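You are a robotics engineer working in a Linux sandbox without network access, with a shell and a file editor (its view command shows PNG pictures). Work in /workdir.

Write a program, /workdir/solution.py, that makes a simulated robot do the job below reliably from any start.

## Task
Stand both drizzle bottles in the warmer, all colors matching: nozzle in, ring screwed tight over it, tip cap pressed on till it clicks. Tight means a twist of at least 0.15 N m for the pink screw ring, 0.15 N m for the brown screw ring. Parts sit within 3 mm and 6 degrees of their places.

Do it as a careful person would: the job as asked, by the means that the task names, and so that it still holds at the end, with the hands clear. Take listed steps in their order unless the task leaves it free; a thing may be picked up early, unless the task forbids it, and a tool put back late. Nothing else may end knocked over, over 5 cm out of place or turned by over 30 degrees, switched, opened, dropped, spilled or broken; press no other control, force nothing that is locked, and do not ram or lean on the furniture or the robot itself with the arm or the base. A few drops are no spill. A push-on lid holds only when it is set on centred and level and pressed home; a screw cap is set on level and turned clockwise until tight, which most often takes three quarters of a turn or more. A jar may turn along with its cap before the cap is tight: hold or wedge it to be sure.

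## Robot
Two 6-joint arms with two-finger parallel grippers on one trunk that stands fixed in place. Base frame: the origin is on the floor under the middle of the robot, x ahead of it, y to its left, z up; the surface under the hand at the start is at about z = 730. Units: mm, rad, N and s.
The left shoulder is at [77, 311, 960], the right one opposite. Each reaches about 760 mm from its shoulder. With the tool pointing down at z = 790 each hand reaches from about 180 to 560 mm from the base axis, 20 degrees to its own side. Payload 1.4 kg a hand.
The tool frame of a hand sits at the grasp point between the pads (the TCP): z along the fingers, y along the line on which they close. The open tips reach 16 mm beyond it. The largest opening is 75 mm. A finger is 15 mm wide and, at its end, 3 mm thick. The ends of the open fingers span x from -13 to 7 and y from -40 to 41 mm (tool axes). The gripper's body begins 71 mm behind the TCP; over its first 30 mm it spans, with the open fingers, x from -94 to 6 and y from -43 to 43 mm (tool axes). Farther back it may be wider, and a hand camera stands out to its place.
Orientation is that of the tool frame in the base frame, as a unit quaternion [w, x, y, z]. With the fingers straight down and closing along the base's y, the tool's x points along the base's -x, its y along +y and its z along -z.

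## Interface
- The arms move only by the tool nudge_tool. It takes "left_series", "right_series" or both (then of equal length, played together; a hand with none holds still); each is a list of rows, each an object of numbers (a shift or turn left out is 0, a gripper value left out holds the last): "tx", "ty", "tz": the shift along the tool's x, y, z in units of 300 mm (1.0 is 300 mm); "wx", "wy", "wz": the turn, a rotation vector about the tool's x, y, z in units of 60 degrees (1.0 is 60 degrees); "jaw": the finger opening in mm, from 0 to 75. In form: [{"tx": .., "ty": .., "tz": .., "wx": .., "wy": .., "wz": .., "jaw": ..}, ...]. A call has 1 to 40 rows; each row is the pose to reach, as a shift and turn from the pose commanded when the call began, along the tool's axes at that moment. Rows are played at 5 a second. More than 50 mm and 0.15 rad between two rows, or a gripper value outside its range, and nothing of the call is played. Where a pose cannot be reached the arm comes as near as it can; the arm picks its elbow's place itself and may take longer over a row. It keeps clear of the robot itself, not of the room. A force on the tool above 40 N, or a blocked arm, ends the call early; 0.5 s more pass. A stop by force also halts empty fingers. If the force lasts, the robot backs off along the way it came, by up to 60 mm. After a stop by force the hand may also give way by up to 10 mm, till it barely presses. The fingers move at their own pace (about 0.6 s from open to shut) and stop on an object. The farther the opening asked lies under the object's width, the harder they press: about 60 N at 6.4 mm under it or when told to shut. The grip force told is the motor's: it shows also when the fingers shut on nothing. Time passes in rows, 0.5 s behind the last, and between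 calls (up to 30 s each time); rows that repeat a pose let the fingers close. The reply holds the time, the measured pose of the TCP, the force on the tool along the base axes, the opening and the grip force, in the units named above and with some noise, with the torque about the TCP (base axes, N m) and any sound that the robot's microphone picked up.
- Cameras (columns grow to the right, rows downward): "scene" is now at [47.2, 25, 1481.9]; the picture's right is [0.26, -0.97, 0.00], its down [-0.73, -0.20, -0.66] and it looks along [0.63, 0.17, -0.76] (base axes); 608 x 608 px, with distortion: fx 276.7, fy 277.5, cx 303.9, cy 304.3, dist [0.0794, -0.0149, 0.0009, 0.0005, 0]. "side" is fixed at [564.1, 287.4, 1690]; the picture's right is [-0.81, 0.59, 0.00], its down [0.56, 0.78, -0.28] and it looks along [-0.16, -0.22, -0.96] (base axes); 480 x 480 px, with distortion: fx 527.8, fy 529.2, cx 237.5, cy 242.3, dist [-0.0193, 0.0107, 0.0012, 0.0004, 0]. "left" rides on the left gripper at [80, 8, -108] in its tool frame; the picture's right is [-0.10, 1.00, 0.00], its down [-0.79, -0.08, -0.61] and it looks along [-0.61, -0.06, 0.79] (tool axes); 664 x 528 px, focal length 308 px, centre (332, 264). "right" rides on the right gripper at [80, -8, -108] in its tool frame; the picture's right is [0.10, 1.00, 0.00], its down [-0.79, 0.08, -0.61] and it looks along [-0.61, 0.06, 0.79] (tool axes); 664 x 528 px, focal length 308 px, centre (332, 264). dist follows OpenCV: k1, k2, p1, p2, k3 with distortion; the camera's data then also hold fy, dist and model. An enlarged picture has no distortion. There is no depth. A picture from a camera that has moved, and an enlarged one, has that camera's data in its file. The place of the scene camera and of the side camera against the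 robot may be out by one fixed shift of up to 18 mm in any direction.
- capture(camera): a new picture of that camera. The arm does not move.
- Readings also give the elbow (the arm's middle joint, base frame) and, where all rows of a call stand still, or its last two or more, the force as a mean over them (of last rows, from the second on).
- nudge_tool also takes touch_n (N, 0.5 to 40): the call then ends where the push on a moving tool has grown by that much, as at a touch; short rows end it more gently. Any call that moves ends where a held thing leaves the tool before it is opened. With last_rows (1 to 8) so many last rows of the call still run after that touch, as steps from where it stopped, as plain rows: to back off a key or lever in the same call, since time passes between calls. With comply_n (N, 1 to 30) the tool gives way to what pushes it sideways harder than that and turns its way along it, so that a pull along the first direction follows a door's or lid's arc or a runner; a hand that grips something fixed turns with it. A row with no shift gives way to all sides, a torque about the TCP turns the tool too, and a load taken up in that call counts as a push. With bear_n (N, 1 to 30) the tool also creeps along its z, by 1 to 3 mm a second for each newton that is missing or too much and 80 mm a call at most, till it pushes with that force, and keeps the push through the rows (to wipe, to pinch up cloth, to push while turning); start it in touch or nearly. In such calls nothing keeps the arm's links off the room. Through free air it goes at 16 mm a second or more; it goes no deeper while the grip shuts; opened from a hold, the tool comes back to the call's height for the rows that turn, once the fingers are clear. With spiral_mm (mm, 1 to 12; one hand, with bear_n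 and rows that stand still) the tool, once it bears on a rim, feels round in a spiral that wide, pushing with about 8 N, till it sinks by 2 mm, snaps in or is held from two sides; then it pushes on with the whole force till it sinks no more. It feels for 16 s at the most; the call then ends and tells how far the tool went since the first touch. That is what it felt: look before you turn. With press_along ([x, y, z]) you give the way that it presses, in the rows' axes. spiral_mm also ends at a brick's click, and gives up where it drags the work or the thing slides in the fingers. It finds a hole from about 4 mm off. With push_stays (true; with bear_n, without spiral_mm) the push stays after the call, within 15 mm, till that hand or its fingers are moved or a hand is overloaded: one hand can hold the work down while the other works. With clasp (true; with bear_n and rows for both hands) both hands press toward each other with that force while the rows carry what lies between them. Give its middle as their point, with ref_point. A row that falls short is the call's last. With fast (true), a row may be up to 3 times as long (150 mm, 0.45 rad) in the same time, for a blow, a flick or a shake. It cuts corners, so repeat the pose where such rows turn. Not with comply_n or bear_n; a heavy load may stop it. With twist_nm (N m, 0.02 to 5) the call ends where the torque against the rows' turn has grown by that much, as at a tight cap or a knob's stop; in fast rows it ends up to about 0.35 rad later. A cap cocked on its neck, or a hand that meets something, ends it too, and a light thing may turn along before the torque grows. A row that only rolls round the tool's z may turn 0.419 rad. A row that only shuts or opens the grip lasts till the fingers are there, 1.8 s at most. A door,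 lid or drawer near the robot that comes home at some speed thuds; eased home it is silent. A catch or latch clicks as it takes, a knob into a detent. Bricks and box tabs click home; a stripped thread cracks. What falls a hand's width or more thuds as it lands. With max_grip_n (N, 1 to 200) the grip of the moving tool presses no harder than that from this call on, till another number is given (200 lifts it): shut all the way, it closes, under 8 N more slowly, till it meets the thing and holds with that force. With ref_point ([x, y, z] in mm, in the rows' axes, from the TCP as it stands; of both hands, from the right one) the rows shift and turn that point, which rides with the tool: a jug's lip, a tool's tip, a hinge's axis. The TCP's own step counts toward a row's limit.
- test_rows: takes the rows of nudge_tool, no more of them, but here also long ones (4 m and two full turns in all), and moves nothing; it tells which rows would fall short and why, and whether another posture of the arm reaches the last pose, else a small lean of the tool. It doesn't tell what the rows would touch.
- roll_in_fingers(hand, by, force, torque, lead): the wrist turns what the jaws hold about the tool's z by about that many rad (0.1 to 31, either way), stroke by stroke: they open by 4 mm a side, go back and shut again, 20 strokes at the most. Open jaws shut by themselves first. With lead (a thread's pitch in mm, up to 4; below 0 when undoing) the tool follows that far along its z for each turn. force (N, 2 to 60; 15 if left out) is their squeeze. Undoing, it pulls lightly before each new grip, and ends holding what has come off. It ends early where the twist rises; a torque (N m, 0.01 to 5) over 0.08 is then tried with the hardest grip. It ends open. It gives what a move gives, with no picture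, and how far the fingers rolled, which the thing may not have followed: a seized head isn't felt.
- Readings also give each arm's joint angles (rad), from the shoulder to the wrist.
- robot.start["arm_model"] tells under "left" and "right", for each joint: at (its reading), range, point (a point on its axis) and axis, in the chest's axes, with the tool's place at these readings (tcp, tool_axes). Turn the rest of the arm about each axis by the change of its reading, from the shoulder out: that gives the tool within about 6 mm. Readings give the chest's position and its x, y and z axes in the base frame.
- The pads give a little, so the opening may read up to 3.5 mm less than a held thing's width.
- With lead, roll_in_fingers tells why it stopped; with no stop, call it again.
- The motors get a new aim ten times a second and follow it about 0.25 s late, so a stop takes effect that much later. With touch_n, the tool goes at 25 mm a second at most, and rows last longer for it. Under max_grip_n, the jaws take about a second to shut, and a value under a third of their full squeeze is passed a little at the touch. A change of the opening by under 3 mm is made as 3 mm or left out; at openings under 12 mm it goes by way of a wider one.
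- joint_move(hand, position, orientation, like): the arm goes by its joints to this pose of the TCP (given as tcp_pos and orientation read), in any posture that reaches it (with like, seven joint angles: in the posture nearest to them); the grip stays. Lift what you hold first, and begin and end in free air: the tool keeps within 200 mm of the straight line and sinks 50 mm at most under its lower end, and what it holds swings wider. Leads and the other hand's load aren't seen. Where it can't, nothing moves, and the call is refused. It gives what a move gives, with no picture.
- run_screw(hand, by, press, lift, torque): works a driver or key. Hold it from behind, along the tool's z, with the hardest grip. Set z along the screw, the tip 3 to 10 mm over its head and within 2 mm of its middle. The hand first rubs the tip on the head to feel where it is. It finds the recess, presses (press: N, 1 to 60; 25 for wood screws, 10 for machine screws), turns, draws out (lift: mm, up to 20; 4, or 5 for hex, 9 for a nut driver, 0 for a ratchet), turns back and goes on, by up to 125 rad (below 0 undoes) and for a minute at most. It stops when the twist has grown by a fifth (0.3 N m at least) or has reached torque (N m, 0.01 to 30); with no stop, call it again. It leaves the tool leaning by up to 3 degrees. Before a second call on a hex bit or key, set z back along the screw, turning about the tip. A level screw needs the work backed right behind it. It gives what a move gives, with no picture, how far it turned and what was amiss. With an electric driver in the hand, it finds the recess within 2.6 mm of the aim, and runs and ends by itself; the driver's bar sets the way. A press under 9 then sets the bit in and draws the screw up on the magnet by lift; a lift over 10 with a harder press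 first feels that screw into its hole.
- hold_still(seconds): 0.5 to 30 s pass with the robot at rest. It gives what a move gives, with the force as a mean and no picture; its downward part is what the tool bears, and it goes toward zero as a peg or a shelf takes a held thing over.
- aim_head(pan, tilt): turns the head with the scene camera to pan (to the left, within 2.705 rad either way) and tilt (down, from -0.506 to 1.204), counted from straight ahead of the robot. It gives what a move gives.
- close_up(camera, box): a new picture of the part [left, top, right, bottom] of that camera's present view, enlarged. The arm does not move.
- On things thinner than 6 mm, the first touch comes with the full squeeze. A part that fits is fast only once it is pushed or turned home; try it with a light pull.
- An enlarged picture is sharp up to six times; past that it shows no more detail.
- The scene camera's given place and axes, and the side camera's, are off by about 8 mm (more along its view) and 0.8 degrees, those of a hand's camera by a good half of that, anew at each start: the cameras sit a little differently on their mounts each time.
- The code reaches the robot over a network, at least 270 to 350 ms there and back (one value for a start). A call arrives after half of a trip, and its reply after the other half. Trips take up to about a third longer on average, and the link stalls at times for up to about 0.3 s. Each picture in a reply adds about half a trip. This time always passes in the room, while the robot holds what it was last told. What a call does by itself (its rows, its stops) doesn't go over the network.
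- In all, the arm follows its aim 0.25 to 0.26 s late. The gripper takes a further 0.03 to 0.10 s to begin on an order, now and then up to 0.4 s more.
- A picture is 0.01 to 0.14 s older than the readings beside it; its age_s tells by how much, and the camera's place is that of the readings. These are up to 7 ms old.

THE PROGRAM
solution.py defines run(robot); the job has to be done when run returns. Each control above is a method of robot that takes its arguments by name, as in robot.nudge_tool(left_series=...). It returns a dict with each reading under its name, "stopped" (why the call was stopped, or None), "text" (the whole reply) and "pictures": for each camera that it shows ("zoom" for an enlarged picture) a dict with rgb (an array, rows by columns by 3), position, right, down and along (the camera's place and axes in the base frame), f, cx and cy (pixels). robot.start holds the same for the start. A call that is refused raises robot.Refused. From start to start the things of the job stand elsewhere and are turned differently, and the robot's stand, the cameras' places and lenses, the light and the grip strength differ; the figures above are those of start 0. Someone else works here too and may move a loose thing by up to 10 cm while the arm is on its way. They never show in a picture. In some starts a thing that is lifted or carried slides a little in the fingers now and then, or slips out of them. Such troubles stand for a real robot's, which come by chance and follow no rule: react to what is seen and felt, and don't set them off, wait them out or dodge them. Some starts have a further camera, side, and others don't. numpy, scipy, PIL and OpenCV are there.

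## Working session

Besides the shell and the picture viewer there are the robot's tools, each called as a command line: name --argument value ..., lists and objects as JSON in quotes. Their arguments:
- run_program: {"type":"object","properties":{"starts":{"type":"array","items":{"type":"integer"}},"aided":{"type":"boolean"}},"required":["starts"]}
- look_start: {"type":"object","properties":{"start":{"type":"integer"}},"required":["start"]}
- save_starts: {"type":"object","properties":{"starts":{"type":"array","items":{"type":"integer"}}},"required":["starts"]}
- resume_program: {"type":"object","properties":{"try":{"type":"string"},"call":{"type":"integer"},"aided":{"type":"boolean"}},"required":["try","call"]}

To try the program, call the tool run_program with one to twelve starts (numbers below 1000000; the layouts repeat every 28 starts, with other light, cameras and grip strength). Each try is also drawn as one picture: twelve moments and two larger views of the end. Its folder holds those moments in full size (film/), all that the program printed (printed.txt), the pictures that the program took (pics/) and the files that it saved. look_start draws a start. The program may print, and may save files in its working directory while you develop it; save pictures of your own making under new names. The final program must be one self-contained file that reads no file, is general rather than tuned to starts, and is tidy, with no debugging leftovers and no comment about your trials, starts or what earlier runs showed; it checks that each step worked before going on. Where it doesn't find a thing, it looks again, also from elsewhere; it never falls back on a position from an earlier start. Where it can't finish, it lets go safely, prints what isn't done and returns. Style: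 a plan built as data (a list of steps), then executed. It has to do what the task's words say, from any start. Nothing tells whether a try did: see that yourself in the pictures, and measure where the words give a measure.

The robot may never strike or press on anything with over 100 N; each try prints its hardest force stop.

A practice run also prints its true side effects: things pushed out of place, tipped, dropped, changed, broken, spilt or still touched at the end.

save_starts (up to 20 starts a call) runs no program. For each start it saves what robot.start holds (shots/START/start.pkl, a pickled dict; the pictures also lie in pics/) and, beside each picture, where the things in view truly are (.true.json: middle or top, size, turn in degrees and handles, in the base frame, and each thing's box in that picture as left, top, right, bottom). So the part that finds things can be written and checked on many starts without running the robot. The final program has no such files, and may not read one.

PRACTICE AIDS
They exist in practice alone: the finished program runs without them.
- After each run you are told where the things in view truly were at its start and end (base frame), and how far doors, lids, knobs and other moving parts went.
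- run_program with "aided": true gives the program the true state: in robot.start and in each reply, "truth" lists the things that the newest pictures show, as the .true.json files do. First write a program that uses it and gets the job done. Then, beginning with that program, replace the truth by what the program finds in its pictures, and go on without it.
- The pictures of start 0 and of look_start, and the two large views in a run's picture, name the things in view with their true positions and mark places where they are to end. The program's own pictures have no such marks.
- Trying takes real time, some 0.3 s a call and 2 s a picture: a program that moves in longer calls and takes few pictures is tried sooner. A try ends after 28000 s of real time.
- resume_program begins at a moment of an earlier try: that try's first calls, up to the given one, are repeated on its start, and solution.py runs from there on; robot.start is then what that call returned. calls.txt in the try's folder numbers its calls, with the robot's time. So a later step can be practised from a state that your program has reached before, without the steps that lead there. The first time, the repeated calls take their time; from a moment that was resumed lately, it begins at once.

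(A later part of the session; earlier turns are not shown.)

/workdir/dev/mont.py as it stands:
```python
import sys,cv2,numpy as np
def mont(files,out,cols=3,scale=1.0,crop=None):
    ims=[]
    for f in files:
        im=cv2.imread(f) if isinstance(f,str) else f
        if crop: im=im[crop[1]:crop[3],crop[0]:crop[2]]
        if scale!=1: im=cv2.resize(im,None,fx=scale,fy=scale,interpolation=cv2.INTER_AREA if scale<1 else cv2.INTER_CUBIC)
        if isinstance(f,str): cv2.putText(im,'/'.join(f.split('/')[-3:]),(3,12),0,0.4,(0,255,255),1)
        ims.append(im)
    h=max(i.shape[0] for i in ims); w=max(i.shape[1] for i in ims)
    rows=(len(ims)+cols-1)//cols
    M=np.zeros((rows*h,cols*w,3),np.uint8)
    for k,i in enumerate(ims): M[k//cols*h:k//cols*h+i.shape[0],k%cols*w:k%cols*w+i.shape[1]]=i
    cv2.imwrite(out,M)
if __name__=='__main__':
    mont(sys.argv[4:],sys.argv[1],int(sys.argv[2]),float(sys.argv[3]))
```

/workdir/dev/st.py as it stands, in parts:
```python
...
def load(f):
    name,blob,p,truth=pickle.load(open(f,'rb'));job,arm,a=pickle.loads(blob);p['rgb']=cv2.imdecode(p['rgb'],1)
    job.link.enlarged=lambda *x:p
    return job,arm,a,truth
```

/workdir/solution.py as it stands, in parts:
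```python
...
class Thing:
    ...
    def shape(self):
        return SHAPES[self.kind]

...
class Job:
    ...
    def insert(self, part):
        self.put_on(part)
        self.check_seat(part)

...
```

```bash
cd /workdir && python3 - <<'E'
import numpy as np,glob,json,os,sys,cv2
sys.path.insert(0,'dev')
from mont import mont
R={429:(524,141,35,488,114,-145,561,167,-147),433:(457,177,-147,495,202,-148,419,152,-148),434:(531,102,-3,486,104,-94,576,99,177),435:(500,171,152,540,150,152,460,193,-118),
436:(454,175,-41,420,204,-132,489,146,138),422:(530,133,-21,488,149,-113,572,117,158),423:(507,165,179,552,164,-91,462,165,-91),424:(513,113,-179,558,114,-91,468,112,-90),
428:(527,164,140,562,135,-132,493,193,-132),431:(511,120,-79,502,164,-79,521,75,-80),444:(514,89,-166,558,99,-77,470,78,-77),437:(532,146,-100,540,190,-100,524,101,170),
560:(487,168,122,510,130,-59,463,206,-148),561:(478,179,50,450,145,-132,508,213,-132),565:(476,122,161,520,107,-109,434,136,-109),566:(475,203,-160,518,219,-71,434,188,-71),
567:(456,162,-77,445,206,-79,466,118,-78),570:(498,190,-179,543,191,-89,454,190,-91),572:(471,179,-81,465,224,-82,479,135,-82),578:(452,157,151,491,135,-120,413,178,-119),
579:(488,121,-71,473,163,-73,503,78,-162),580:(452,178,-68,436,219,-68,470,136,-69),581:(453,176,-150,492,198,-62,414,153,-151),582:(503,149,-60,480,188,-152,525,110,-151),
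583:(448,204,163,492,191,-108,405,217,-107),585:(487,159,-92,489,204,-92,485,114,-92),586:(444,148,-175,489,152,-85,399,143,-85),587:(527,154,86,524,109,-96,530,198,-95)}
w=y=0
for s,r in R.items():
    a=np.radians(r[2]);M=np.array([[np.cos(a),np.sin(a)],[-np.sin(a),np.cos(a)]])
    w=max(w,np.linalg.norm(M@(np.array(r[3:5])-r[:2])-(-45,0)),np.linalg.norm(M@(np.array(r[6:8])-r[:2])-(45,0)))
    y=max(y,*(abs((k-r[2]+45)%90-45) for k in(r[5],r[8])))
print(len(R),'layouts',len({s%28 for s in R}),'worst offset %.1f mm, worst turn %d deg'%(w,y))
for d in glob.glob('runs/03[2-4]_*'): assert open(d+'/solution.py').read()==open('solution.py').read()
# the two consecutive wide looks from nearly the same spot, round each such setback
top,bot=[],[]
for s in(435,436,422,444,560,567,570,578,587):
    d=glob.glob(f'runs/03[2-4]_start{s}')[0]
    J=[(f,json.load(open(f))) for f in sorted(glob.glob(d+'/pics/*_zoom.json'))]
    W=[(int(os.path.basename(f)[:3]),f[:-4]+'png',np.array(j['position'])) for f,j in J if 960<j['position'][2]<1200 and j['f']<620][3:]
    p=min(zip(W,W[1:]),key=lambda p:(p[1][0]-p[0][0])+np.linalg.norm(p[0][2]-p[1][2]))
    top.append(p[0][1]);bot.append(p[1][1])
mont(top[:5]+bot[:5]+top[5:]+[np.zeros((528,664,3),np.uint8)]+bot[5:],'/tmp/mv.png',5,0.38)
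ims=[]
for s in(429,434,444,572,579,587):
    d=glob.glob(f'runs/03[2-4]_start{s}')[0];im=cv2.imread(sorted(glob.glob(d+'/film/*.png'))[-1]);h=im.shape[0]
    ims.append(cv2.resize(im[int(h*.36):int(h*.62),int(h*.32):int(h*.70)],None,fx=420/(h*.38),fy=420/(h*.38),interpolation=cv2.INTER_CUBIC))
mont(ims,'/tmp/end.png',3)
E
```

```text
28 layouts 28 worst offset 1.6 mm, worst turn 2 deg
```

View /tmp/mv.png

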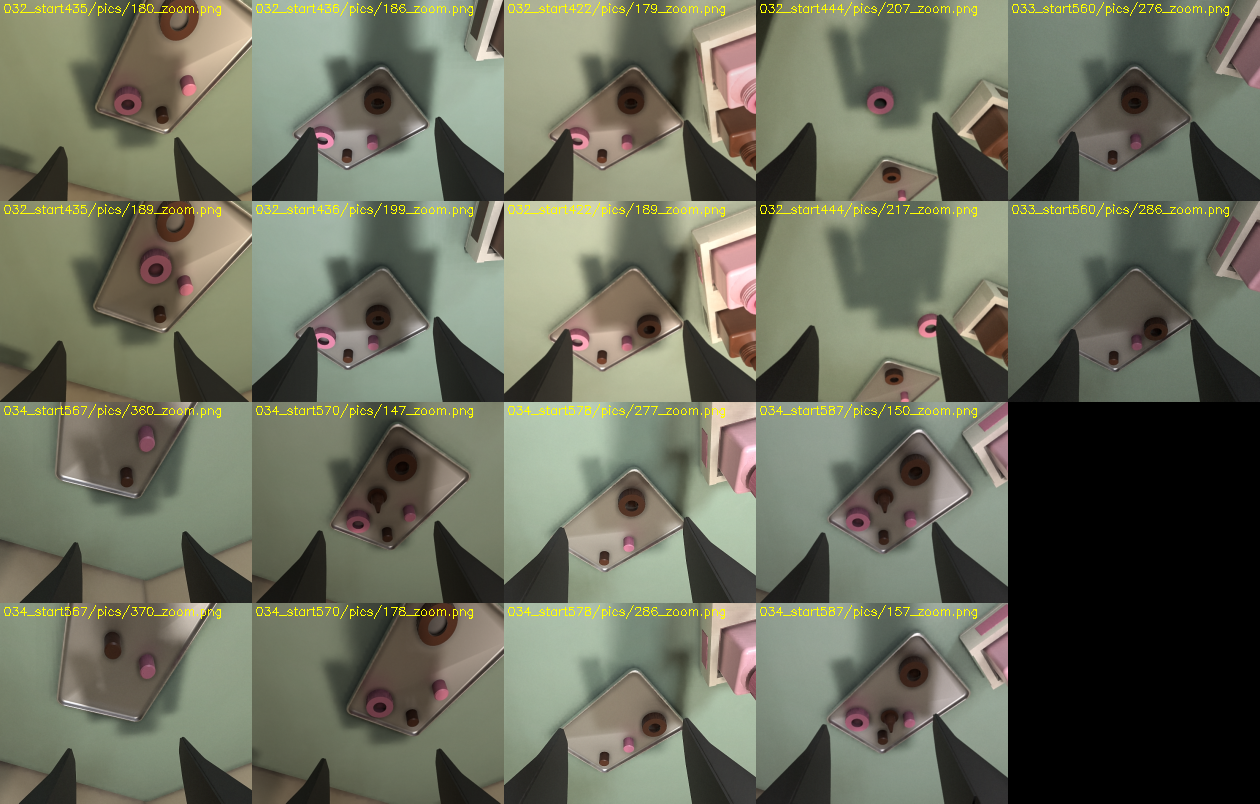

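View /tmp/end.png

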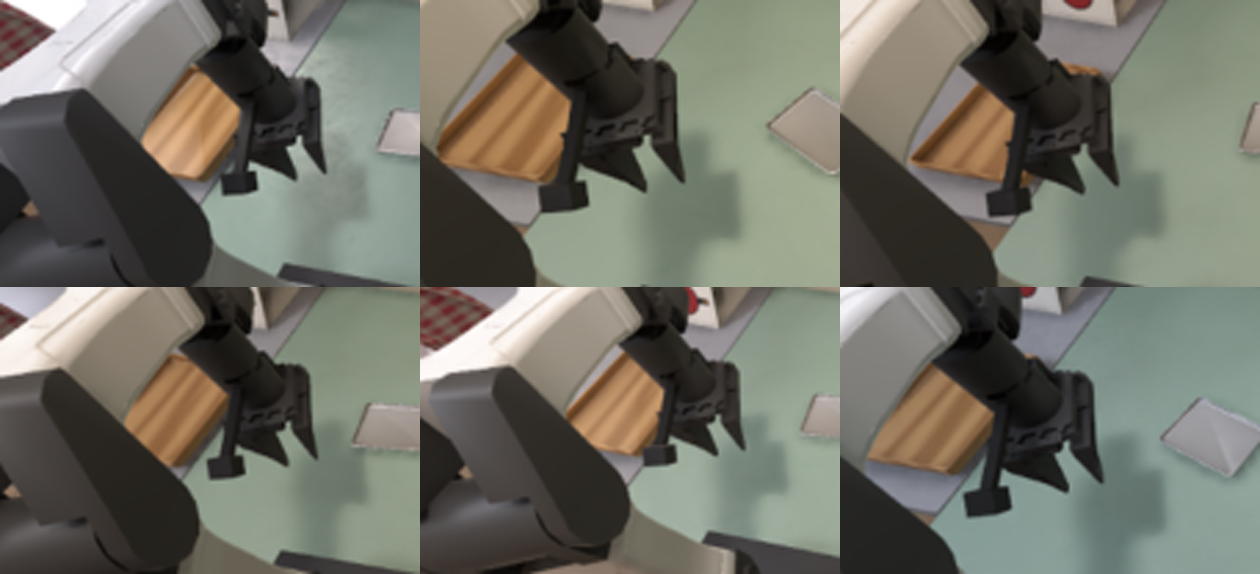

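```bash
cd /workdir && cmp solution.py keep/v4.py && echo same && python3 -m py_compile solution.py && echo compiles && grep -nE "open\(|pickle|imread|imwrite|truth|np\.load|\.save\(" solution.py; ls -d runs/03[2-4]_* | wc -l; ls runs/034_start587; for d in runs/03[2-4]_*; do echo "== $d: $(tail -n 1 $d/printed.txt)"; done; echo; cat runs/03[2-4]_*/printed.txt | sort | uniq -c | sort -rn | head -40
```

```text
same
compiles
28
calls.txt
film
film.png
pics
printed.txt
solution.py
== runs/032_start422: All done.
== runs/032_start423: All done.
== runs/032_start424: All done.
== runs/032_start428: All done.
== runs/032_start429: All done.
== runs/032_start431: All done.
== runs/032_start433: All done.
== runs/032_start434: All done.
== runs/032_start435: All done.
== runs/032_start436: All done.
== runs/032_start437: All done.
== runs/032_start444: All done.
== runs/033_start560: All done.
== runs/033_start561: All done.
== runs/033_start565: All done.
== runs/033_start566: All done.
== runs/034_start567: All done.
== runs/034_start570: All done.
== runs/034_start572: All done.
== runs/034_start578: All done.
== runs/034_start579: All done.
== runs/034_start580: All done.
== runs/034_start581: All done.
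== runs/034_start582: All done.
== runs/034_start583: All done.
== runs/034_start585: All done.
== runs/034_start586: All done.
== runs/034_start587: All done.

     28 All done.
      4 Setback (screw the brown ring tight): the brown ring is not where it was
      2 Setback (screw the pink ring tight): the pink ring is not where it was
      1 Setback (put the brown nozzle in its bottle): the brown nozzle is not where it was
      1 Setback (press the pink cap on): the pink cap is not where it was
      1 Setback (press the brown cap on): the brown cap is not where it was
```

View /workdir/runs/034_start587/film.png

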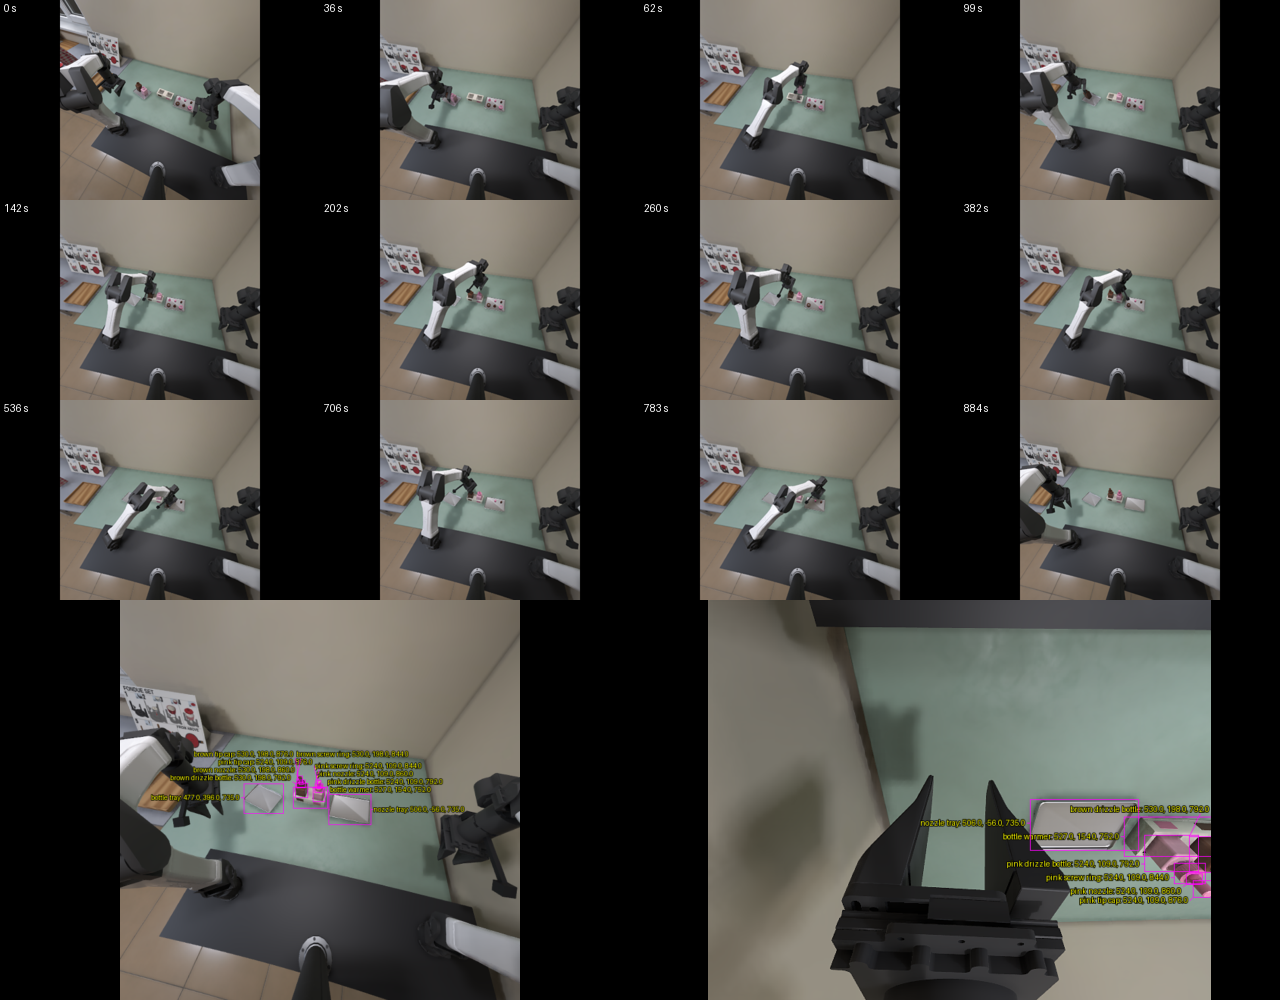

